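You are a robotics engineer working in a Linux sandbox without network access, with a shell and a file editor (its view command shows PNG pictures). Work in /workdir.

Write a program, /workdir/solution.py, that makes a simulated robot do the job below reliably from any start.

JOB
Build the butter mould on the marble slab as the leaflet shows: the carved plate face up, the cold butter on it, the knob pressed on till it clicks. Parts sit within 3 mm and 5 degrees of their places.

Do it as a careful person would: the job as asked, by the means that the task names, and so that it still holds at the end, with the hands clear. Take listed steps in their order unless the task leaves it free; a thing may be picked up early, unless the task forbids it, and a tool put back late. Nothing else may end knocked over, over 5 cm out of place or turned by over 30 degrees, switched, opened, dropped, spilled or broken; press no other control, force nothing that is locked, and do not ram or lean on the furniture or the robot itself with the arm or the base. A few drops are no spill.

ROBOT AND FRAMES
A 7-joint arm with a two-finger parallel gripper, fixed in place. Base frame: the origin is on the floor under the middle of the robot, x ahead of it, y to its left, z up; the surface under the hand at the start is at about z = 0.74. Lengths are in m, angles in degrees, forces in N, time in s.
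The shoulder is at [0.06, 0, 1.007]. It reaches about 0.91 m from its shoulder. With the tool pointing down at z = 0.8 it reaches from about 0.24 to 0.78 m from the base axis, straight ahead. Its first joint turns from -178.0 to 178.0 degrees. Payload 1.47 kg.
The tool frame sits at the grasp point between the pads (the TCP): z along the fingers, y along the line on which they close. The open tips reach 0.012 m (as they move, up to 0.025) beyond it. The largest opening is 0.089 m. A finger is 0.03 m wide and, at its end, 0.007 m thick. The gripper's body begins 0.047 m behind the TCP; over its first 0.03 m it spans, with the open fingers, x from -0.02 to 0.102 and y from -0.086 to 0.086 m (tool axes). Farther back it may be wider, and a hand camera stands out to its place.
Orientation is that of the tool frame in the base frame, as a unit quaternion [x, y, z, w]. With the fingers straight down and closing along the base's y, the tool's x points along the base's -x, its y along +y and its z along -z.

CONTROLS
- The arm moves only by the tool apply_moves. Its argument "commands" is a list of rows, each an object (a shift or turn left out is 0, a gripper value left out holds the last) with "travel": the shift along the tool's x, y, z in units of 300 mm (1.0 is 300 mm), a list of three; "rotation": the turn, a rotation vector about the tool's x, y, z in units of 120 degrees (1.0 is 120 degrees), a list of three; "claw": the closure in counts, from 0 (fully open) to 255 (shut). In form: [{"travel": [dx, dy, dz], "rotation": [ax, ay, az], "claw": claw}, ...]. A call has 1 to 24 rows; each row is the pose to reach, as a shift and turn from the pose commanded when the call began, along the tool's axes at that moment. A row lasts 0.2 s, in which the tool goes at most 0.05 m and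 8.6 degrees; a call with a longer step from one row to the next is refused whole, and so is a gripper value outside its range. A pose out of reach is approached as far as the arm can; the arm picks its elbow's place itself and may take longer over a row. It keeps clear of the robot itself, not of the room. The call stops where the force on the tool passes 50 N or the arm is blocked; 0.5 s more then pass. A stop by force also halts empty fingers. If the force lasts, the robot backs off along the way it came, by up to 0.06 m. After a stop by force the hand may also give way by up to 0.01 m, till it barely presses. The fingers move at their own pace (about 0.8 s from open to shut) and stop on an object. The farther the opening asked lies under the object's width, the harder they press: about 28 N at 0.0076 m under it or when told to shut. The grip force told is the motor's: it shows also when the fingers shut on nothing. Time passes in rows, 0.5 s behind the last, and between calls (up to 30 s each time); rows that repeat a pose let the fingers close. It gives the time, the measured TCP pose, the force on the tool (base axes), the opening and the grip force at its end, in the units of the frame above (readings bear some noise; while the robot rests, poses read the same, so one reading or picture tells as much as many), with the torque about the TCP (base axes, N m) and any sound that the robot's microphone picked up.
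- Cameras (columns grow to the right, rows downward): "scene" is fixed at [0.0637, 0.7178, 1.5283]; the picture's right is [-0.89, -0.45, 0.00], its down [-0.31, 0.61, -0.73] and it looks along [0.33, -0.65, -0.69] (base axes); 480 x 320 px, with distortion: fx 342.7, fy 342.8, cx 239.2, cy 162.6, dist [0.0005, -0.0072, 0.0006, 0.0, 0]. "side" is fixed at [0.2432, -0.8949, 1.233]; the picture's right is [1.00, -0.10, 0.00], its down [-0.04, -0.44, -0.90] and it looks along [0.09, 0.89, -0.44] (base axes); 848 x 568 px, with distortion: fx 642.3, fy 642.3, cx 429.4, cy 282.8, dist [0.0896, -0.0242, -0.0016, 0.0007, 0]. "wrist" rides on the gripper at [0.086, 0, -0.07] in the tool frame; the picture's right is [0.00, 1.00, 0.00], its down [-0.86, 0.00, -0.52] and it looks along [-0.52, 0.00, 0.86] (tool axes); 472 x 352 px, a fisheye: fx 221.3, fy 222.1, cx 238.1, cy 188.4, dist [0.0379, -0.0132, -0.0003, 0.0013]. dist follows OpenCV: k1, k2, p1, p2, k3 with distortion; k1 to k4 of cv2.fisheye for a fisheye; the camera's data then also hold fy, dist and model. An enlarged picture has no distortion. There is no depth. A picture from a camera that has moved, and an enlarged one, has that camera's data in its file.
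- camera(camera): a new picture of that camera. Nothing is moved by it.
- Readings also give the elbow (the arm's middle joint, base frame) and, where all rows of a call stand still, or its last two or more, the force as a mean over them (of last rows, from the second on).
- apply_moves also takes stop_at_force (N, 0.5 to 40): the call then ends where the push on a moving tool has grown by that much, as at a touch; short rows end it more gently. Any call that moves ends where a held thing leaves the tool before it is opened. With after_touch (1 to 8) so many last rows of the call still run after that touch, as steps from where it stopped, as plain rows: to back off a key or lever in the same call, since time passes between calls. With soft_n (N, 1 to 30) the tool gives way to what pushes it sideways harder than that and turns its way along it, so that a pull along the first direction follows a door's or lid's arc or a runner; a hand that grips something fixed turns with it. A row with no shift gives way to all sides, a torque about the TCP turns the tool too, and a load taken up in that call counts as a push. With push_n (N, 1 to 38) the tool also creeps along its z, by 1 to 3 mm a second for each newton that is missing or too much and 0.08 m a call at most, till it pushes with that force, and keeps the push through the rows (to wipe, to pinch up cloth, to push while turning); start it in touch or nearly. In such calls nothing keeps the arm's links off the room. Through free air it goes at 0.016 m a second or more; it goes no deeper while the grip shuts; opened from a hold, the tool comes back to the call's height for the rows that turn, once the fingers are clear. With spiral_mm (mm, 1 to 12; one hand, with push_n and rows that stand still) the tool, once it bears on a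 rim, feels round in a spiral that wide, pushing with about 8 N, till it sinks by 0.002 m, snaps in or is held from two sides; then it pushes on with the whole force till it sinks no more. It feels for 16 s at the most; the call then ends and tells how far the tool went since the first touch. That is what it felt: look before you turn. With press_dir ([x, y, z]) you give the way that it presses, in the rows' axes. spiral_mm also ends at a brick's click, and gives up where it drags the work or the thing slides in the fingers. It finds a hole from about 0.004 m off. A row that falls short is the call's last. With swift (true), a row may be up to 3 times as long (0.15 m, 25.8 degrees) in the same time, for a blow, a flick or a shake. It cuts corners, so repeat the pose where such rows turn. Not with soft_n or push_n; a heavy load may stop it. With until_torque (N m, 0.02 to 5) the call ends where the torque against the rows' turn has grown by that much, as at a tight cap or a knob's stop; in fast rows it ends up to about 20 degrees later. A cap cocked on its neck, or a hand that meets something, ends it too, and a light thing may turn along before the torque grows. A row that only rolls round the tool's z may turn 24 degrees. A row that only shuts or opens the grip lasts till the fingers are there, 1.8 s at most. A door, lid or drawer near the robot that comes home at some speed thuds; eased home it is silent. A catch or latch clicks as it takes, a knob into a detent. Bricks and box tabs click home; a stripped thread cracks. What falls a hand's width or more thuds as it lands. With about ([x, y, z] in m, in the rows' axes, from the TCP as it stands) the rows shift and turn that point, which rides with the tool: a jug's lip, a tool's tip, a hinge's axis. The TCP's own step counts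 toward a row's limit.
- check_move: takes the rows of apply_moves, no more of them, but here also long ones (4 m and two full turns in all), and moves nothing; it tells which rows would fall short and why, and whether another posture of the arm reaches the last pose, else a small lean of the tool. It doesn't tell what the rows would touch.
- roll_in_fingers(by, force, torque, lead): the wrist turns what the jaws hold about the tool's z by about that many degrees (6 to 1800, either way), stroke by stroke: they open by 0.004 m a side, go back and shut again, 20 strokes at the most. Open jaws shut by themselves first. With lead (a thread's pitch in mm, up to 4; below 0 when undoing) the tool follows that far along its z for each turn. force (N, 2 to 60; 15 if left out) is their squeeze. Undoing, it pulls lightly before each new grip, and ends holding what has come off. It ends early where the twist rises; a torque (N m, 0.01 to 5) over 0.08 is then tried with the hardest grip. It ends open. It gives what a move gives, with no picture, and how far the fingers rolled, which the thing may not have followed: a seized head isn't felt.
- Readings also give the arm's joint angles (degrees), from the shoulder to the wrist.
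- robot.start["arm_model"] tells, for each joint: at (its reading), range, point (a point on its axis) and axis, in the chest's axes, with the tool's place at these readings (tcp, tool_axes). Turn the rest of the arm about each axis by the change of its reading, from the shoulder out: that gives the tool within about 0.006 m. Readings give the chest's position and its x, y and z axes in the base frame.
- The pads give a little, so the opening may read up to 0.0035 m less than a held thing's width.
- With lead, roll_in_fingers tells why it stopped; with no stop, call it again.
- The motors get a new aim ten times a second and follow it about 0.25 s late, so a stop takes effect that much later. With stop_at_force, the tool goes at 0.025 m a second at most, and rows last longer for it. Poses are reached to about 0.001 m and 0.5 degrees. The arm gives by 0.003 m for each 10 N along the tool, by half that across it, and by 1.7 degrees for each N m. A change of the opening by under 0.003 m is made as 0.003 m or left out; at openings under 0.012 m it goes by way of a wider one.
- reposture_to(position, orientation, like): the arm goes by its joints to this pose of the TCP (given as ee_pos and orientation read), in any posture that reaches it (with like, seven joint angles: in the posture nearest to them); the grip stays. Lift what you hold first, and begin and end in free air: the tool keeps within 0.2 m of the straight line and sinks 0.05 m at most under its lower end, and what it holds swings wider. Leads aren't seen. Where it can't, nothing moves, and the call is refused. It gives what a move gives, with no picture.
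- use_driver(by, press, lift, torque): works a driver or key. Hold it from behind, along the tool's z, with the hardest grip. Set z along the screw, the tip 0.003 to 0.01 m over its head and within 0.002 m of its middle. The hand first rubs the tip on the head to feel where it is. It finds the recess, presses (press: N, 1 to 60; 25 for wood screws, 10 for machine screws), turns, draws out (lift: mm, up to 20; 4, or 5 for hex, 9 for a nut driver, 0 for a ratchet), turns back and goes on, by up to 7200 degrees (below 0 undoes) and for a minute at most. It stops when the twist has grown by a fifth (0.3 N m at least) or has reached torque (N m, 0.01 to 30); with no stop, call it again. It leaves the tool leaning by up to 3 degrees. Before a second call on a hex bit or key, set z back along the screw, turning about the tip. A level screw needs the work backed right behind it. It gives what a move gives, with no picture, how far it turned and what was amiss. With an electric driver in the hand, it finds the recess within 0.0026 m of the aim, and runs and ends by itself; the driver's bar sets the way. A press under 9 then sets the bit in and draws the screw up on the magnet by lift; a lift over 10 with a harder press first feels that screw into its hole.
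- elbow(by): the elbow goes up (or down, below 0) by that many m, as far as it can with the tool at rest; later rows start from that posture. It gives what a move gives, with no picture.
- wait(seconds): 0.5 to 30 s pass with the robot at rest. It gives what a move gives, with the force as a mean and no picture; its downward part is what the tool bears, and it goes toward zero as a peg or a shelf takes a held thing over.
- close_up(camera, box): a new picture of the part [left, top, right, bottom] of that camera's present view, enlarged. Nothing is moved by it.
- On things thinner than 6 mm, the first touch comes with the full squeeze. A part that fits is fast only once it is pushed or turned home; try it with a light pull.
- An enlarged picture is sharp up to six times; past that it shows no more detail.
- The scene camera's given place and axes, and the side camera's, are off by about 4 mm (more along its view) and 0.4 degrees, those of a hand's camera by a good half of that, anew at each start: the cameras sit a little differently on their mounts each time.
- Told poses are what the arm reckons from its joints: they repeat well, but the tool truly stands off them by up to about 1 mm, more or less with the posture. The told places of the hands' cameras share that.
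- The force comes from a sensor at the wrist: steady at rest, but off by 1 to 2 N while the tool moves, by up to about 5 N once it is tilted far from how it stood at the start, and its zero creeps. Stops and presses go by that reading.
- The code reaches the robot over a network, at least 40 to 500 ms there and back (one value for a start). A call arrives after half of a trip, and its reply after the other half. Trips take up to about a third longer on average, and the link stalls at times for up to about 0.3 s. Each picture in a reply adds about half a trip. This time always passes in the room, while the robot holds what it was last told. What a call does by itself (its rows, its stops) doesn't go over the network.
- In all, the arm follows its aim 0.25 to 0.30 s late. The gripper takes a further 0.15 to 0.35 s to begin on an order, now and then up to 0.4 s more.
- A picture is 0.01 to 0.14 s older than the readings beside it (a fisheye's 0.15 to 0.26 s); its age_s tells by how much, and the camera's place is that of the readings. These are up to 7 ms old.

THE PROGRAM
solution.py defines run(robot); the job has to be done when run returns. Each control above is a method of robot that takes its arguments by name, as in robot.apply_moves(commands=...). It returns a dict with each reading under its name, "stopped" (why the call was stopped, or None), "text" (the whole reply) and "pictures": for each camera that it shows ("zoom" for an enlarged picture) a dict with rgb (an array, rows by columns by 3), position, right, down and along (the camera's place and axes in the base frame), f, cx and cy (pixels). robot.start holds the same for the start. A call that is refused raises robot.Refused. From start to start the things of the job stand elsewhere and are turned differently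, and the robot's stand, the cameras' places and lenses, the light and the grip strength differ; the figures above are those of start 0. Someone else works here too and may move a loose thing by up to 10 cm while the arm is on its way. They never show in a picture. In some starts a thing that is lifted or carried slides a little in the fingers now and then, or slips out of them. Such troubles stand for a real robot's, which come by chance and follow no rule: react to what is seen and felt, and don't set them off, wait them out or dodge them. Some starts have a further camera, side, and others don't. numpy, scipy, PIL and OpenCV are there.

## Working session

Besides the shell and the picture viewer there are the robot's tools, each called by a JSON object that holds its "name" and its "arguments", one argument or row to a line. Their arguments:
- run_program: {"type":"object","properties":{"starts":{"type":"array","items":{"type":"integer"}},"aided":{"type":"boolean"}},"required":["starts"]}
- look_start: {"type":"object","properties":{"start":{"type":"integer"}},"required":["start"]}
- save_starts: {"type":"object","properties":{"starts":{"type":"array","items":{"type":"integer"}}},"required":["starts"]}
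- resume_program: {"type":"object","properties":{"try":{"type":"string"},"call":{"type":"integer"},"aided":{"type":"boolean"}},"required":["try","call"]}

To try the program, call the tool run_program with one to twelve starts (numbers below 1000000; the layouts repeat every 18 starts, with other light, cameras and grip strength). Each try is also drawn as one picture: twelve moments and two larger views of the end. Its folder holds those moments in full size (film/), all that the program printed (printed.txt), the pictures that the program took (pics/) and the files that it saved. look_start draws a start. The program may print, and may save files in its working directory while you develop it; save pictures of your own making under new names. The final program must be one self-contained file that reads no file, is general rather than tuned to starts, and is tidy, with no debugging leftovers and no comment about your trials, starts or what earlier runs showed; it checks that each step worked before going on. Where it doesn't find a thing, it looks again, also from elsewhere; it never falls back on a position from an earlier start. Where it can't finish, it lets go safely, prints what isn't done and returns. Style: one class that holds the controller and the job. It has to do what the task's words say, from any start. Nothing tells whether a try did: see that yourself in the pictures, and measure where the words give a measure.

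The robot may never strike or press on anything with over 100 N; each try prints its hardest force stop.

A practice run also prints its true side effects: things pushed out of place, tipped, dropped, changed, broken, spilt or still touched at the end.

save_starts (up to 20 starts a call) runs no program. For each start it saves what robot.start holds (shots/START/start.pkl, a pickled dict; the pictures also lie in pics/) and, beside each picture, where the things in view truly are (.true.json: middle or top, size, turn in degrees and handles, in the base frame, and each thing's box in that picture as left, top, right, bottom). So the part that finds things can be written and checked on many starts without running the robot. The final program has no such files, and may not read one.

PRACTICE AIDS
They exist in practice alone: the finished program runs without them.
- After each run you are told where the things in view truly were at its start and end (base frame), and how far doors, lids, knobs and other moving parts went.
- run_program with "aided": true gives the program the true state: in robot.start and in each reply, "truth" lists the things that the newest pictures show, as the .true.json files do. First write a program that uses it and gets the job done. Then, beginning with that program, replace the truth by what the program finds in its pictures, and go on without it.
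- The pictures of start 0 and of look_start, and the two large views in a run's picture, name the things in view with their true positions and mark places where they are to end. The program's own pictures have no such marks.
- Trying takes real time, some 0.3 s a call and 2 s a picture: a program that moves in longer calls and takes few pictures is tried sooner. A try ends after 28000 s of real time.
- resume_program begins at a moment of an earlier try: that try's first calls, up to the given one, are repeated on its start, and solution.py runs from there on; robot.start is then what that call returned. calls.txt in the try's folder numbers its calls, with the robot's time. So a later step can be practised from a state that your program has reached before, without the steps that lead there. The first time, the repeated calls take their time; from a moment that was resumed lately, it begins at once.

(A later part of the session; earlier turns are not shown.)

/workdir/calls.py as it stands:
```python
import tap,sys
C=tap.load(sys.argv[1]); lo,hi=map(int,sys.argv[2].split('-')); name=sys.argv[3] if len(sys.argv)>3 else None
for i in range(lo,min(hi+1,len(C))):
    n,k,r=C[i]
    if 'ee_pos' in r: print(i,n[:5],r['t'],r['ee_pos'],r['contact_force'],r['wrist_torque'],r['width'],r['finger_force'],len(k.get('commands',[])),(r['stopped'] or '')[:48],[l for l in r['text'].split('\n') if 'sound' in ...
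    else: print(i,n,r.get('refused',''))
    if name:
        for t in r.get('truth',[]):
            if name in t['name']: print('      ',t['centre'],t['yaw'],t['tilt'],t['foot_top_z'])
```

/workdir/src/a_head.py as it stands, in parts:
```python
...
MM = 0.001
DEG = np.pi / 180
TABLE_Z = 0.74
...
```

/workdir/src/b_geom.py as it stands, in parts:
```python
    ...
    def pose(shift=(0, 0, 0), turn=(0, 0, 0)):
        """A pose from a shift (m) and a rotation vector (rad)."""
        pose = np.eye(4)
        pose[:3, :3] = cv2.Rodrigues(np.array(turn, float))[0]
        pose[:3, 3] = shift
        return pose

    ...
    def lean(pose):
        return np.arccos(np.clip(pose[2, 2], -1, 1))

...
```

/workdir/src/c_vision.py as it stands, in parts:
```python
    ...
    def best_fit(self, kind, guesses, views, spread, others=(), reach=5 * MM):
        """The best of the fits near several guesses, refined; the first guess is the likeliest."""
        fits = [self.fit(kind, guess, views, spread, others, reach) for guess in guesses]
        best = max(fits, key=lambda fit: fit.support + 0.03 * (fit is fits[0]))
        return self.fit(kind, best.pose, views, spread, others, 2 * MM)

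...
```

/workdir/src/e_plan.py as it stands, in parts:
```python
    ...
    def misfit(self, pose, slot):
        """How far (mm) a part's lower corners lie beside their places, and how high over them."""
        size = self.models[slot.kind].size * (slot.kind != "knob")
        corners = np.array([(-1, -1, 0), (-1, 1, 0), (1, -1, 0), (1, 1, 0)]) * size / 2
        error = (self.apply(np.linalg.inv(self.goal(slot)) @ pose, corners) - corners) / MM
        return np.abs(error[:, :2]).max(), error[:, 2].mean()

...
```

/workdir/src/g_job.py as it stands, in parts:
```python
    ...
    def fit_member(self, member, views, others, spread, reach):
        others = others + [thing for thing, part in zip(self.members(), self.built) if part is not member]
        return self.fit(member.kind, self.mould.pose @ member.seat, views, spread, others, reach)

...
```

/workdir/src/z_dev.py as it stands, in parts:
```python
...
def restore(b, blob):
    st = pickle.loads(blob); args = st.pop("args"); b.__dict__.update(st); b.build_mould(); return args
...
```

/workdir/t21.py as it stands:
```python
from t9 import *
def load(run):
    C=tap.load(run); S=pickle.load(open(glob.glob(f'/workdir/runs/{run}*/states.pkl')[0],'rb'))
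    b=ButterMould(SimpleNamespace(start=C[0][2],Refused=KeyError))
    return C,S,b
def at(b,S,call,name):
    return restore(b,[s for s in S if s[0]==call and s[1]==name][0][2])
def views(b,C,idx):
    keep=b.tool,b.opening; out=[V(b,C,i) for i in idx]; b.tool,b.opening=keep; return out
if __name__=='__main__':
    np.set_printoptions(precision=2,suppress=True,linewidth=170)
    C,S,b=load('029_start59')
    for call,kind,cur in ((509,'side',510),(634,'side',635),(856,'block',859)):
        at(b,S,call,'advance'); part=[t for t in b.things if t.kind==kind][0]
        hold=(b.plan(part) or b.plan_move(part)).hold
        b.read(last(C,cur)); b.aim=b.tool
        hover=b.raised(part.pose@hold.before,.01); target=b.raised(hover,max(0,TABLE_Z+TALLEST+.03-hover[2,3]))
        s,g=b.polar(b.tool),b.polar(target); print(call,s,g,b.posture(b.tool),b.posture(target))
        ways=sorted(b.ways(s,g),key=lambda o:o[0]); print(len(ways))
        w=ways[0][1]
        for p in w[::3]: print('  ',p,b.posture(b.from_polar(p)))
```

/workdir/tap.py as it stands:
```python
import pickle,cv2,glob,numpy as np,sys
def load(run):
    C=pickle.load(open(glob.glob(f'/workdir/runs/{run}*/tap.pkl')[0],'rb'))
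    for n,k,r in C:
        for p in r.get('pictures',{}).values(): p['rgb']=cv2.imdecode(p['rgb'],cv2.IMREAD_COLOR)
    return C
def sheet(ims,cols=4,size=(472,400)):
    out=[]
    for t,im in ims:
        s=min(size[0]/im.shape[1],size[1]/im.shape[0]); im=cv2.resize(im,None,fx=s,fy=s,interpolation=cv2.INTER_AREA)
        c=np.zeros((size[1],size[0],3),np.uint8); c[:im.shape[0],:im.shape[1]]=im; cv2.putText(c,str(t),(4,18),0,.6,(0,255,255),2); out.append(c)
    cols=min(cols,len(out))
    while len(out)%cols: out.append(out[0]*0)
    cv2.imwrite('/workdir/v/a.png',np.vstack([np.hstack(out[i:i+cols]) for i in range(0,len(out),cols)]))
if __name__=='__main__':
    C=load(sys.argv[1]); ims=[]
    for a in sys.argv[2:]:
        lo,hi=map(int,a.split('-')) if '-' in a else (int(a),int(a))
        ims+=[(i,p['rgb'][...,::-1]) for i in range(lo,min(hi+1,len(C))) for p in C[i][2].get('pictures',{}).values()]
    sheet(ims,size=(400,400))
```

```bash
cd /workdir; for s in 57 58 54 60; do echo == $s; grep -v "review \|elbow\|stopped\| mould " runs/029_start$s/log.txt | awk '/PLAN staple|MOVE staple/{p=1} /PLAN block/{p=0} p' | cut -c1-110 | awk '/lowered|held/{c++; if(c>5) next} /PLAN|MOVE/{c=0} {print}' | head -70; done
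```

```text
== 57
 210 PLAN staple 0.028 [0.00 0.00 37.12 180.00 0.00 0.00] 0.032 1 180
 216 refit staple 0.927 [-0.87 -0.99 -2.25 -0.38 0.29 0.05]
 218 refit staple 0.933 [-1.61 -0.37 -1.60 -0.25 1.84 -0.19]
 220 refit staple 0.891 [-4.00 0.41 -3.33 -0.48 1.04 0.30]
 224 grip 13.6 9.2
 225 held 0.854 [1.73 1.30 2.17 -0.03 0.44 0.07]
 230 held 0.886 [1.29 -0.28 0.75 0.01 -0.72 0.18]
 233 lowered 9 0.495 13.3 [0.9, -0.1, 0.7]
 234 lowered 9 0.606 13.2 [0.9, 0.0, 1.1]
 236 held 0.901 [0.01 -0.31 0.09 0.01 0.31 0.06]
 292 INTERRUPTED the staple does not go in
 300 put down [-0.63 -0.75 -1.41 -0.39 0.29 0.20] [0.8, -0.2, 0.7]
 303 refit staple 0.937 [0.19 -1.11 -1.59 -0.12 0.14 0.22]
 321   member plate 0 0 0.263 -0.153
 321   member butter 273 0.912 0.427 0.124
 321   member side 601 0.895 0.56 -0.459
 321   member side 610 0.881 0.402 -0.0798
 321   member end 179 0.844 0.539 -0.00329
 321   member end 178 0.812 0.353 0.736
 321 PLAN staple 0.00489 [-0.00 -0.00 37.12 0.00 180.00 0.00] 0.032 0 180
 327 refit staple 0.931 [1.94 0.39 -0.45 -0.06 -0.51 0.05]
 329 refit staple 0.934 [0.52 -0.10 -0.08 0.10 -0.15 0.01]
 333 grip 14 10.9
 334 held 0.84 [-0.78 0.05 0.46 -0.00 -0.06 -0.01]
 339 held 0.912 [1.60 0.52 -1.14 -0.01 -0.97 0.26]
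 342 lowered 6 0.418 13.8 [-0.1, -0.3, -0.1]
 343 lowered 6 0.887 13.5 [0.2, -0.9, 0.2]
 345 held 0.912 [0.00 0.22 -0.01 -0.00 0.00 0.11]
 357 inspect staple 0.933 [0.33 -0.14 -0.26 0.03 -0.48 -0.14]
 357 BUILT staple 0.347 -0.262 False
 357 PLAN staple 0.0604 [-0.00 -0.00 37.12 0.00 180.00 0.00] 0.032 1 0
 362 refit staple 0.913 [0.61 1.12 -3.09 -1.20 0.38 -0.39]
 364 refit staple 0.921 [-0.06 -0.50 -0.19 -0.90 -0.90 0.01]
 368 grip 14 11.3
 369 held 0.845 [-1.06 -0.78 0.88 0.02 0.76 0.08]
 374 held 0.882 [-0.50 -0.07 -1.05 -0.01 -1.73 -0.08]
 377 lowered 6 0.352 5.67 [1.0, -0.4, -0.3]
 381 inspect staple 0.885 [0.10 0.74 -0.22 -0.09 0.39 -0.07]
 381 BUILT staple 0.79 -0.221 False
== 58
 223 PLAN staple 0.00907 [-0.00 -0.00 37.12 0.00 180.00 0.00] 0.032 0 180
 228 refit staple 0.000968 [0.15 0.92 0.03 -0.13 0.06 -0.46]
 228 INTERRUPTED the staple is not where it was
 238 locate staple 0.00/-129 0.84/141 0.86/134 0.81/127 0.83/131 0.80/117 0.82/130 0.86/133 0.82/122 0.82/134 
 246 located staple 0.87 425 [598.15 -490.70 752.92] [-0.00 0.00 -1.00]
 246 PLAN staple 2.47 [0.00 0.00 37.12 180.00 0.00 0.00] 0.032 0 180
 252 refit staple 0.921 [-0.89 0.89 -2.03 0.90 0.07 0.14]
 254 refit staple 0.931 [-0.73 -0.15 -0.59 -1.14 0.42 -0.04]
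 258 grip 14 11.8
 259 held 0.882 [0.94 1.56 1.09 -0.04 -0.81 -0.12]
 263 held 0.907 [-1.08 -0.32 -1.02 0.01 0.92 0.22]
 266 lowered 7 0.435 6.14 [0.5, -0.3, -1.2]
 270 inspect staple 0.932 [-0.00 -0.31 0.14 0.03 -0.85 -0.35]
 270 BUILT staple 0.579 0.144 False
 270 MOVE staple 44.8 [-2.08 0.00 -5.62 46.59 0.00 173.87] 0.032 [-1.00 0.00 0.00] [455.83 -483.85]
 275 refit staple 0.919 [0.58 0.10 0.60 -0.29 -0.54 0.02]
 277 refit staple 0.922 [0.29 -0.04 -0.02 0.14 0.30 0.01]
 281 grip 14 17.8
 282 held 0.874 [-0.36 0.66 -0.10 -0.00 -0.02 0.17]
 288 held 0.876 [3.06 -0.64 2.03 0.06 -0.35 -0.10]
 290 put down [2.50 -0.02 -0.08 0.05 -0.20 -0.09] [0.8, -0.2, -0.2]
 293 refit staple 0.924 [2.41 -0.22 -0.06 0.05 0.12 0.01]
 293 MOVE staple 6.6 [-6.83 0.00 32.33 0.00 150.00 0.00] 0.032 [0.00 0.00 1.00] [410.00 -490.10]
 299 refit staple 0.846 [-1.43 -0.58 -1.84 0.19 -0.09 0.20]
 301 refit staple 0.898 [0.32 0.14 0.06 0.06 -0.10 -0.00]
 305 grip 14 17.6
 306 held 0.873 [-1.09 -0.74 0.26 0.07 0.19 -0.06]
 310 held 0.926 [2.75 0.33 -0.83 -0.08 -0.28 -0.01]
 312 put down [-0.04 0.02 0.20 -0.00 -0.09 -0.07] [0.9, -0.1, -0.4]
 315 refit staple 0.912 [8.82 -0.13 -5.13 -0.67 -2.14 -0.08]
 315 PLAN staple 0.0537 [-0.00 -0.00 37.12 0.00 180.00 0.00] 0.032 1 0
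 320 refit staple 0.852 [-4.88 -0.01 -2.69 0.90 -1.37 0.37]
 322 refit staple 0.897 [1.96 0.46 0.24 -0.33 -1.57 -0.69]
 326 grip 13.7 8.1
 327 held 0.808 [0.09 -0.55 1.51 0.01 0.18 0.05]
 332 held 0.887 [-2.04 -0.87 3.02 0.02 1.66 0.31]
 335 lowered 11.5 0.392 13.9 [0.8, -0.1, -0.3]
 336 lowered 11.5 0.489 13.8 [-0.6, -0.1, 3.6]
 338 held 0.874 [-0.90 0.19 0.36 -0.00 0.47 0.07]
 389 INTERRUPTED the staple does not go in
 396 put down [-0.35 -0.13 -0.29 -0.03 0.03 -0.07] [0.6, 0.3, -0.6]
 399 refit staple 0.935 [-0.80 0.27 -0.55 0.09 0.16 -0.36]
 418   member plate 0 0 0.286 -0.149
 418   member butter 287 0.855 0.958 0.229
 418   member side 451 0.885 1.25 -0.438
 418   member side 508 0.87 0.877 0.0916
 418   member end 194 0.869 0.46 -0.00669
 418   member end 181 0.838 0.421 0.206
 418   member staple 351 0.874 0.477 0.0531
 418 PLAN staple 0.00646 [-0.00 -0.00 37.12 0.00 180.00 0.00] 0.032 1 0
 423 refit staple 0.934 [-0.09 -0.14 0.04 0.11 0.29 0.00]
 425 refit staple 0.934 [0.40 -0.13 -0.16 0.08 -0.54 -0.04]
 429 grip 14 11.7
 430 held 0.889 [-0.85 -1.76 0.12 0.05 0.47 -0.23]
 434 held 0.895 [2.17 0.65 -4.00 -0.02 -1.34 0.21]
 437 lowered 2.5 0.467 2.76 [0.7, -0.3, -1.5]
 441 inspect staple 0.897 [-0.11 0.27 -0.33 -0.03 0.29 -0.13]
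 441 BUILT staple 0.371 -0.335 False
== 54
 283 PLAN staple 0.0109 [-0.00 -0.00 37.12 0.00 180.00 0.00] 0.032 0 0
 288 refit staple 0.936 [-0.47 -0.37 -1.29 0.38 -0.44 0.17]
 290 refit staple 0.931 [0.27 -0.22 -0.13 0.30 -0.50 0.00]
 294 grip 14 9.5
 295 held 0.867 [-0.59 -0.22 0.20 0.01 -0.61 0.02]
 300 held 0.899 [0.20 -0.03 0.29 -0.01 0.69 0.14]
 303 lowered 6.5 0.4 6.51 [-0.1, 0.0, -1.0]
 307 inspect staple 0.879 [-0.04 0.29 -0.15 -0.04 -0.60 -0.16]
 307 BUILT staple 0.418 -0.155 False
 307 PLAN staple 0.114 [0.00 0.00 37.12 180.00 0.00 0.00] 0.032 1 180
 312 refit staple 0.91 [-2.26 0.47 -3.10 0.33 4.18 -0.14]
 314 refit staple 0.916 [0.32 -0.18 2.09 -0.09 -1.38 -0.10]
 316 refit staple 0.928 [1.92 0.25 1.71 -0.21 -1.93 0.26]
 320 grip 14 8.9
 321 held 0.851 [-0.86 0.41 -0.20 -0.01 0.43 0.06]
 326 held 0.874 [-1.37 -0.51 -1.82 0.00 2.05 0.03]
 329 lowered 6 0.262 6.05 [-0.5, 0.0, -1.0]
 333 inspect staple 0.905 [-0.65 -0.10 -0.57 0.03 -0.26 -0.25]
 333 BUILT staple 0.676 -0.572 False
== 60
 174 PLAN staple 0.0698 [0.00 0.00 37.12 180.00 0.00 0.00] 0.032 0 180
 179 refit staple 0.929 [-0.02 -0.22 -0.75 0.59 -0.15 0.29]
 181 refit staple 0.933 [-0.24 0.54 0.31 0.84 0.66 0.01]
 185 grip 14 9.9
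 186 held 0.851 [-0.76 0.89 -1.29 -0.03 0.67 -0.12]
 190 held 0.887 [0.95 -1.01 1.36 0.03 -0.74 -0.11]
 193 lowered 7 0.278 6.86 [0.6, 0.3, -0.9]
 197 inspect staple 0.844 [-0.02 0.00 0.14 -0.03 0.92 0.30]
 197 BUILT staple 0.232 0.14 False
 197 PLAN staple 0.421 [-0.00 -0.00 37.12 0.00 180.00 0.00] 0.032 1 0
 204 refit staple 0.933 [0.62 -0.38 -1.67 0.92 -1.03 0.07]
 206 refit staple 0.935 [0.36 0.72 -0.03 1.55 -0.28 -0.03]
 210 grip 14 10
 211 held 0.863 [-0.94 -0.73 1.12 0.02 0.32 0.05]
 216 held 0.83 [-0.08 0.80 -2.49 -0.01 -1.76 0.07]
 219 lowered 5 0.434 18.9 [0.9, -0.1, 0.0]
 221 held 0.893 [3.38 0.04 -1.92 0.00 1.00 -0.02]
 223 lowered 3 0.588 2.55 [0.6, 0.0, -0.9]
 227 inspect staple 0.884 [0.47 -0.20 -0.65 0.01 0.17 -0.06]
 227 BUILT staple 0.477 -0.647 False
```

```bash
cd /workdir; cat t3.py; cat data.py; cat > t22.py <<'E'
from t21 import *
np.set_printoptions(precision=1,suppress=True,linewidth=170)
TT=pickle.load(open('truth.pkl','rb'))
print([(i,t['name'][:8],t['tilt'],t['foot_top_z']) for i in range(18) for t in TT[i] if 'butter' not in t['name'] and 'leaf' not in t['name'] and (t['tilt']>0 or t['foot_top_z'][0]>.7405)])
for s in (54,55,57,58,59,60):
    C,S,b=load(f'029_start{s}'); restore(b,S[0][2])
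    print(s,[(t.kind[:3],round((t.pose[2,3]-TABLE_Z)/MM,1),round(b.lean(t.pose)/DEG,1)) for t in b.things])
E
python3 t22.py
```

```text
from off import *
import data,sys,time
TT=pickle.load(open('truth.pkl','rb'))
for i in map(int,sys.argv[1:]):
    b=mk(); V,_=data.survey(i); views=[view(b,p,l) for p,l in V]
    t0=time.time()
    b.counter=b.find_counter(views); lo,hi=b.counter.min(0),b.counter.max(0); F=b.detect({'slab':1,'leaflet':1},views,lo,hi)
    sl=[f for f in F if f.kind=='slab'][0]
    for _ in range(2): sl.pose=b.fit('slab',b.pose([*sl.pose[:2,3],.74],[0,0,b.yaw(sl.pose)]),views,(10,10,.3,.1,.1,3),fit_mount=True).pose
    F+=b.detect(LOOSE,views,lo,hi,F)
    out=[]; true=[]
    for t in TT[i]:
        k,P=tpose(b,t); c=[f for f in F if f.kind==k]
        cen=lambda f:b.apply(f.pose,[0,0,t['size'][2]/2])
        f=min(c,key=lambda f:np.linalg.norm(cen(f)-t['centre'])) if c else None
        if f is None or np.linalg.norm(cen(f)-t['centre'])>0.02: out.append(f'**{k} MISSED'); continue
        true.append(f)
        e=(cen(f)-t['centre'])*1000; dy=(np.degrees(b.yaw(f.pose)-b.yaw(P))+(180 if k=='side' else 90))%(360 if k=='side' else 180)-(180 if k=='side' else 90)
        if k=='knob': dy=0
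        out.append(f"{k[:4]} {f.rating:.2f}"+(f"[{e.round(0)} {dy:.0f}]" if np.abs(e).max()>5 or abs(dy)>3 else ''))
    false=sorted([f for f in b.all_fits if not any(g.kind==f.kind and np.linalg.norm(g.pose[:2,3]-f.pose[:2,3])<0.03 for g in true)],key=lambda f:-f.rating)[:2]
    print(i,f'{time.time()-t0:.0f}s',' '.join(out),'| false',[(f.kind,round(float(f.rating),2)) for f in false],flush=True)
    cv2.imwrite('v/a.png',np.hstack([draw(b,views[j],F,2) for j in (2,4)]))
import pickle,json,glob,numpy as np
def truth(layout):
    T={}
    def add(ts):
        for t in ts:
            key=[k for k in T if k[0]==t['name'] and np.linalg.norm(np.array(k[1])-t['centre'])<0.01]
            if not key: T[(t['name'],tuple(t['centre']))]=t
    for c in ('scene','side','wrist'): add(json.load(open(f'/workdir/shots/{layout}/pics/000_{c}.true.json'))['things'])
    for tag,r,l in pickle.load(open(glob.glob(f'/workdir/runs/00[78]_start{36+layout}/log.pkl')[0],'rb')):
        add(r.get('truth',[]))
    return list(T.values())
def survey(layout):
    L=pickle.load(open(glob.glob(f'/workdir/runs/00[78]_start{36+layout}/log.pkl')[0],'rb'))
    return [(r['pictures']['wrist'],l) for t,r,l in L if t=='raw'], L[-1][1]
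if __name__=='__main__':
    TT={i:truth(i) for i in range(18)}
    pickle.dump(TT,open('truth.pkl','wb'))
    for i in TT: print(i,len(TT[i]),[ (t['centre'][:2],t['yaw']) for t in TT[i] if t['name']=='leaflet'],end='; ')
[(3, 'brass st', 5, [0.739, 0.772]), (5, 'brass st', 5, [0.739, 0.772]), (7, 'brass st', 10, [0.738, 0.774])]
54 [('lea', np.float64(-2.6), np.float64(0.2)), ('sta', np.float64(0.5), np.float64(0.5)), ('sta', np.float64(-1.5), np.float64(0.8)), ('til', np.float64(-1.5), np.float64(0.1)), ('blo', np.float64(-1.7), np.float64(0.2)), ('sid', np.float64(-1.1), np.float64(0.0)), ('end', np.float64(0.2), np.float64(0.0)), ('end', np.float64(0.2), np.float64(0.0)), ('but', np.float64(4.1), np.float64(4.4)), ('res', np.float64(-0.1), np.float64(0.0)), ('kno', np.float64(-0.8), np.float64(0.0)), ('sid', np.float64(-0.2), np.float64(0.0)), ('pla', np.float64(-2.0), np.float64(0.1))]
55 [('lea', np.float64(-0.1), np.float64(0.0)), ('end', np.float64(1.0), np.float64(0.0)), ('pla', np.float64(-1.3), np.float64(0.1)), ('res', np.float64(0.7), np.float64(0.0)), ('but', np.float64(6.2), np.float64(0.5)), ('sta', np.float64(1.5), np.float64(5.0)), ('blo', np.float64(0.5), np.float64(0.1)), ('sta', np.float64(0.2), np.float64(2.8)), ('sid', np.float64(0.7), np.float64(0.0)), ('sid', np.float64(-0.3), np.float64(0.2)), ('kno', np.float64(0.2), np.float64(0.0)), ('end', np.float64(0.9), np.float64(0.0)), ('til', np.float64(0.3), np.float64(0.0))]
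57 [('lea', np.float64(-1.3), np.float64(0.0)), ('til', np.float64(-0.6), np.float64(0.1)), ('sta', np.float64(0.0), np.float64(1.2)), ('but', np.float64(1.4), np.float64(4.3)), ('pla', np.float64(-1.6), np.float64(0.0)), ('end', np.float64(0.1), np.float64(0.0)), ('sid', np.float64(0.4), np.float64(0.1)), ('res', np.float64(-0.1), np.float64(0.0)), ('sta', np.float64(4.9), np.float64(6.7)), ('end', np.float64(0.8), np.float64(0.1)), ('sid', np.float64(-0.8), np.float64(0.1)), ('blo', np.float64(0.3), np.float64(0.2)), ('kno', np.float64(-0.4), np.float64(0.0))]
58 [('lea', np.float64(-0.6), np.float64(0.2)), ('til', np.float64(-0.8), np.float64(0.1)), ('sta', np.float64(1.5), np.float64(4.8)), ('end', np.float64(0.6), np.float64(0.1)), ('res', np.float64(0.7), np.float64(0.0)), ('sta', np.float64(0.9), np.float64(1.1)), ('blo', np.float64(0.1), np.float64(0.1)), ('but', np.float64(4.6), np.float64(9.7)), ('sid', np.float64(0.1), np.float64(0.1)), ('sid', np.float64(-1.1), np.float64(0.2)), ('kno', np.float64(-0.1), np.float64(0.0)), ('end', np.float64(0.8), np.float64(0.0)), ('pla', np.float64(-1.8), np.float64(0.0))]
59 [('lea', np.float64(2.2), np.float64(0.2)), ('but', np.float64(0.7), np.float64(0.8)), ('res', np.float64(0.8), np.float64(0.0)), ('blo', np.float64(0.9), np.float64(0.1)), ('end', np.float64(0.6), np.float64(0.0)), ('sid', np.float64(-0.5), np.float64(0.1)), ('sta', np.float64(4.6), np.float64(6.0)), ('sta', np.float64(0.4), np.float64(2.9)), ('sid', np.float64(-0.6), np.float64(0.1)), ('end', np.float64(0.5), np.float64(0.0)), ('pla', np.float64(-1.1), np.float64(0.1)), ('til', np.float64(-0.2), np.float64(0.2)), ('kno', np.float64(0.6), np.float64(0.0))]
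60 [('lea', np.float64(2.0), np.float64(0.1)), ('but', np.float64(5.7), np.float64(6.3)), ('res', np.float64(1.1), np.float64(0.0)), ('blo', np.float64(-1.2), np.float64(0.1)), ('sid', np.float64(0.4), np.float64(0.1)), ('sta', np.float64(0.8), np.float64(4.9)), ('end', np.float64(-0.1), np.float64(0.1)), ('end', np.float64(0.2), np.float64(0.0)), ('sta', np.float64(-0.4), np.float64(3.5)), ('sid', np.float64(-1.4), np.float64(0.0)), ('kno', np.float64(0.8), np.float64(0.0)), ('til', np.float64(-0.0), np.float64(0.1)), ('pla', np.float64(-0.7), np.float64(0.1))]
```

```bash
cd /workdir; cat > t23.py <<'E'
from t21 import *
np.set_printoptions(precision=1,suppress=True,linewidth=170)
for s in (55,59,57,60):
    C,S,b=load(f'029_start{s}')
    for n,name,blob in [x for x in S if x[1]=='review_mould'][:3]:
        a=restore(b,blob); vs=views(b,C,a[0]); 
        b.mould.pose=b.best_fit("mould",[b.mould.pose],vs,(5,5,.3,.1,.1,3),b.things).pose
        out=[]
        for m in b.built:
            f=b.fit_member(m,vs,b.things,(2,2,1,1,1,2),4*MM); k=b.fit_member(m,vs,b.things,(.3,.3,.3,.1,.1,.1),1*MM)
            seat=m.seat; m.seat=seat@b.pose((0.002,0.002,0)); k2=b.fit_member(m,vs,b.things,(.3,.3,.3,.1,.1,.1),1*MM); m.seat=seat
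            out.append(f"{m.kind[:3]} n{f.samples} {f.support:.2f}/{k.support:.2f}/{k2.support:.2f} off {b.misfit(f.pose,m.slot)[0]:.1f}")
        print(s,n,' | '.join(out),flush=True)
E
OMP_NUM_THREADS=1 python3 t23.py
```

```text
55 815 pla n71 0.58/0.70/0.48 off 2.1 | but n339 0.90/0.90/0.37 off 0.9 | sid n616 0.94/0.93/0.44 off 0.7 | sid n627 0.92/0.91/0.35 off 0.7
59 138 pla n215 0.78/0.79/0.65 off 1.4 | but n465 0.91/0.90/0.41 off 1.1 | sid n641 0.91/0.90/0.38 off 0.9
59 321 pla n156 0.82/0.88/0.63 off 1.5 | but n502 0.92/0.91/0.36 off 1.1 | sid n782 0.93/0.92/0.43 off 0.9
59 888 pla n0 0.00/0.00/0.00 off 0.3 | but n321 0.91/0.90/0.46 off 1.1 | sid n510 0.91/0.89/0.41 off 0.6 | sid n500 0.92/0.90/0.60 off 0.6 | end n208 0.94/0.85/0.55 off 0.6 | end n207 0.93/0.83/0.56 off 0.5 | sta n436 0.91/0.91/0.48 off 0.4 | sta n436 0.89/0.87/0.51 off 0.4
57 321 pla n0 0.00/0.00/0.00 off 0.3 | but n273 0.91/0.91/0.47 off 0.4 | sid n601 0.90/0.87/0.31 off 0.6 | sid n610 0.88/0.87/0.32 off 0.4 | end n179 0.84/0.79/0.41 off 0.5 | end n178 0.81/0.78/0.41 off 0.4
57 443 pla n0 0.00/0.00/0.00 off 0.3 | but n0 0.00/0.00/0.00 off 0.7 | sid n396 0.84/0.81/0.37 off 0.3 | sid n402 0.84/0.82/0.40 off 0.7 | end n114 0.80/0.74/0.59 off 1.6 | end n136 0.86/0.74/0.42 off 0.7 | sta n293 0.86/0.85/0.39 off 0.3 | sta n292 0.88/0.87/0.57 off 0.9 | blo n340 0.79/0.75/0.40 off 0.4 | kno n239 0.87/0.78/0.47 off 0.2
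60 288 pla n0 0.00/0.00/0.00 off 0.5 | but n0 0.00/0.00/0.00 off 1.0 | sid n437 0.85/0.84/0.32 off 0.4 | sid n423 0.91/0.89/0.54 off 0.1 | end n126 0.91/0.81/0.51 off 0.6 | end n127 0.92/0.89/0.45 off 0.2 | sta n325 0.90/0.87/0.51 off 0.2 | sta n324 0.89/0.81/0.57 off 0.5 | blo n339 0.91/0.66/0.43 off 1.3 | kno n226 0.89/0.86/0.47 off 1.2
```

```bash
cd /workdir; grep -n -B8 -A14 "not seen in" runs/029_start54/log.txt | grep -v "review \|elbow" | cut -c1-130; grep -h elbow runs/029_start57/log.txt | head -20
```

```text
168- 214 refit end 0.936 [0.47 0.12 -0.10 0.05 0.03 0.03]
169- 218 grip 14 9.2
170- 219 held 0.884 [-1.26 -1.00 0.85 0.16 -0.30 -0.01]
171- 224 held 0.892 [4.56 1.07 0.58 0.01 -0.87 0.07]
172- 224 mould 0.845 [-0.36 0.63 0.27 0.09 0.01 0.24]
173- 227 lowered 16.5 0.289 16.4 [0.2, -0.1, -0.3]
174- 228 lowered 16.5 0.387 16.7 [0.2, -0.1, -0.2]
175- 230 held 0.394 [-8.56 -0.43 2.60 0.07 1.54 0.18]
176: 230 INTERRUPTED the end is not seen in the fingers
177- 232 held 0.645 [-1.13 -0.19 0.08 -0.06 0.17 0.11]
178- 236 held 0.911 [0.40 -0.62 -4.93 0.15 2.99 -0.07]
179- 238 stopped stopped in row 6: the force on the tool changed by [0.3609, 0.3607, 0.8219] [0.0, 0.1, 0.8]
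180- 238 put down [-0.15 -0.03 3.18 0.11 -0.13 -0.14] [0.0, 0.1, 0.8]
181- 241 refit end 0.927 [-2.56 0.49 0.26 0.00 -0.03 0.26]
189- 260   member plate 43 0.63 1.11 -0.222
190- 260   member butter 353 0.871 0.877 -0.112
  15 elbow [22.9, 24.3, 30.8, 73.0, -0.2, 86.9, -95.8] None
 387 elbow [-14.7, 32.8, -25.3, 96.9, 16.6, 54.0, 32.2] None
 412 elbow [-17.8, -18.9, -31.4, 156.8, -14.7, 40.5, -36.4] None
```

```bash
cd /workdir; grep -v "review \|elbow" runs/029_start54/log.txt | awk '$1>=185 && $1<=230' | cut -c1-130; python3 calls.py 029_start54 208-232 "end b" | cut -c1-150 | head -60; python3 tap.py 029_start54 210-232
```

```text
 186 refit end 0.938 [1.23 -0.46 0.23 -0.04 0.03 -0.37]
 188 refit end 0.939 [0.10 0.11 0.09 -0.03 0.02 0.05]
 192 grip 14 11.2
 193 held 0.881 [0.01 1.07 -0.76 -0.16 0.18 0.01]
 198 held 0.871 [-0.06 -1.07 0.89 -0.10 0.45 -0.13]
 198 mould 0.897 [0.62 0.52 -0.31 -0.02 0.04 -0.10]
 201 lowered 8.5 0.243 8.24 [0.2, -0.1, -0.2]
 205 mould 0.87 [0.08 -0.32 0.34 0.02 0.05 -0.02]
 205 inspect end 0.908 [0.21 0.09 0.23 -0.02 0.06 0.33]
 205 BUILT end 0.256 0.235 False
 205 PLAN end 6.11 [-17.62 -0.00 76.10 0.00 155.00 0.00] 0.032 1 0
 212 refit end 0.937 [0.95 -0.82 -0.61 0.09 0.03 0.01]
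 214 refit end 0.936 [0.47 0.12 -0.10 0.05 0.03 0.03]
 218 grip 14 9.2
 219 held 0.884 [-1.26 -1.00 0.85 0.16 -0.30 -0.01]
 224 held 0.892 [4.56 1.07 0.58 0.01 -0.87 0.07]
 224 mould 0.845 [-0.36 0.63 0.27 0.09 0.01 0.24]
 227 lowered 16.5 0.289 16.4 [0.2, -0.1, -0.3]
 228 lowered 16.5 0.387 16.7 [0.2, -0.1, -0.2]
 230 held 0.394 [-8.56 -0.43 2.60 0.07 1.54 0.18]
 230 INTERRUPTED the end is not seen in the fingers
208 apply 351.4 [0.5828, 0.1122, 0.9781] [-0.1, 0.0, 0.0] [-0.03, 0.0, -0.01] 0.0318 0.0 2  []
       [0.624, 0.295, 0.773] -79.0 0 [0.74, 0.806]
       [0.46, 0.052, 0.797] -100.0 0 [0.764, 0.83]
209 apply 356.1 [0.525, 0.2161, 0.868] [-0.1, 0.3, 0.2] [-0.06, -0.01, -0.01] 0.0318 0.1 20  []
       [0.624, 0.295, 0.773] -79.0 0 [0.74, 0.806]
       [0.46, 0.052, 0.797] -100.0 0 [0.764, 0.83]
210 apply 360.8 [0.5927, 0.2891, 0.8526] [-0.4, 0.3, 0.1] [-0.06, -0.04, -0.01] 0.0318 0.0 20  []
       [0.624, 0.295, 0.773] -79.0 0 [0.74, 0.806]
       [0.46, 0.052, 0.797] -100.0 0 [0.764, 0.83]
211 apply 362.3 [0.5919, 0.2894, 0.8517] [-0.8, 0.2, -0.1] [-0.05, -0.11, -0.03] 0.0318 0.1 4  []
       [0.624, 0.295, 0.773] -79.0 0 [0.74, 0.806]
       [0.46, 0.052, 0.797] -100.0 0 [0.764, 0.83]
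212 close_up 
       [0.624, 0.295, 0.773] -79.0 0 [0.74, 0.806]
       [0.46, 0.052, 0.797] -100.0 0 [0.764, 0.83]
213 apply 363.8 [0.5931, 0.288, 0.8416] [-0.6, 0.1, 0.1] [-0.04, -0.07, -0.02] 0.0318 0.1 2  []
       [0.624, 0.295, 0.773] -79.0 0 [0.74, 0.806]
       [0.46, 0.052, 0.797] -100.0 0 [0.764, 0.83]
214 close_up 
       [0.624, 0.295, 0.773] -79.0 0 [0.74, 0.806]
       [0.46, 0.052, 0.797] -100.0 0 [0.764, 0.83]
215 apply 365.1 [0.5936, 0.2888, 0.8418] [-0.5, 0.1, 0.2] [-0.04, -0.05, -0.02] 0.0318 0.1 2  []
       [0.624, 0.295, 0.773] -79.0 0 [0.74, 0.806]
       [0.46, 0.052, 0.797] -100.0 0 [0.764, 0.83]
216 apply 367.6 [0.6054, 0.2914, 0.8152] [-0.5, 0.1, 0.3] [-0.03, -0.04, -0.02] 0.0318 0.2 9  []
       [0.624, 0.295, 0.773] -79.0 0 [0.74, 0.806]
       [0.46, 0.052, 0.797] -100.0 0 [0.764, 0.83]
217 apply 369.2 [0.6055, 0.2912, 0.8153] [-0.7, 0.1, -0.5] [-0.02, -0.11, -0.02] 0.0161 0.1 2  []
       [0.624, 0.295, 0.773] -79.0 0 [0.74, 0.806]
       [0.46, 0.052, 0.797] -100.0 0 [0.764, 0.83]
218 apply 370.9 [0.6055, 0.2912, 0.8153] [-0.7, 0.1, -0.5] [-0.04, -0.11, -0.01] 0.014 9.2 2  []
       [0.624, 0.295, 0.773] -79.0 1 [0.74, 0.806]
       [0.46, 0.052, 0.797] -100.0 0 [0.764, 0.83]
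219 camera 
       [0.624, 0.295, 0.773] -79.0 1 [0.74, 0.806]
       [0.46, 0.052, 0.797] -100.0 0 [0.764, 0.83]
220 apply 372.6 [0.6048, 0.2912, 0.8302] [-0.4, 0.0, -0.7] [-0.03, -0.06, -0.01] 0.014 9.0 4  []
       [0.623, 0.295, 0.788] -79.0 1 [0.755, 0.821]
       [0.46, 0.052, 0.797] -100.0 0 [0.764, 0.83]
221 apply 377.4 [0.5248, 0.2699, 0.8549] [-0.3, 0.1, -0.5] [-0.03, -0.04, -0.01] 0.014 9.3 20  []
       [0.525, 0.27, 0.809] 177.0 25 [0.766, 0.851]
       [0.46, 0.052, 0.797] -100.0 0 [0.764, 0.83]
222 apply 382.0 [0.4955, 0.1654, 0.9326] [0.1, 0.1, -0.1] [-0.05, 0.0, 0.0] 0.014 9.6 20  []
       [0.477, 0.168, 0.89] 80.0 0 [0.857, 0.923]
       [0.46, 0.052, 0.797] -100.0 0 [0.764, 0.83]
223 camera 
       [0.477, 0.168, 0.89] 80.0 0 [0.857, 0.923]
       [0.46, 0.052, 0.797] -100.0 0 [0.764, 0.83]
224 close_up 
       [0.477, 0.168, 0.89] 80.0 0 [0.857, 0.923]
       [0.46, 0.052, 0.797] -100.0 0 [0.764, 0.83]
225 apply 384.3 [0.4955, 0.1654, 0.9325] [0.2, 0.3, -0.3] [-0.06, 0.02, 0.02] 0.014 27.5 2  []
       [0.477, 0.168, 0.89] 80.0 0 [0.857, 0.924]
       [0.46, 0.052, 0.797] -100.0 0 [0.764, 0.83]
226 apply 386.2 [0.498, 0.1652, 0.9087] [0.0, 0.2, -0.2] [-0.04, -0.02, 0.01] 0.014 27.0 6  []
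       [0.48, 0.168, 0.866] 80.0 1 [0.833, 0.9]
       [0.46, 0.052, 0.797] -100.0 0 [0.764, 0.83]
227 apply 389.9 [0.4978, 0.1649, 0.8554] [0.2, -0.1, -0.3] [-0.01, 0.0, -0.01] 0.014 26.9 15  []
       [0.48, 0.168, 0.813] 80.0 1 [0.78, 0.847]
       [0.46, 0.052, 0.797] -100.0 0 [0.764, 0.83]
```

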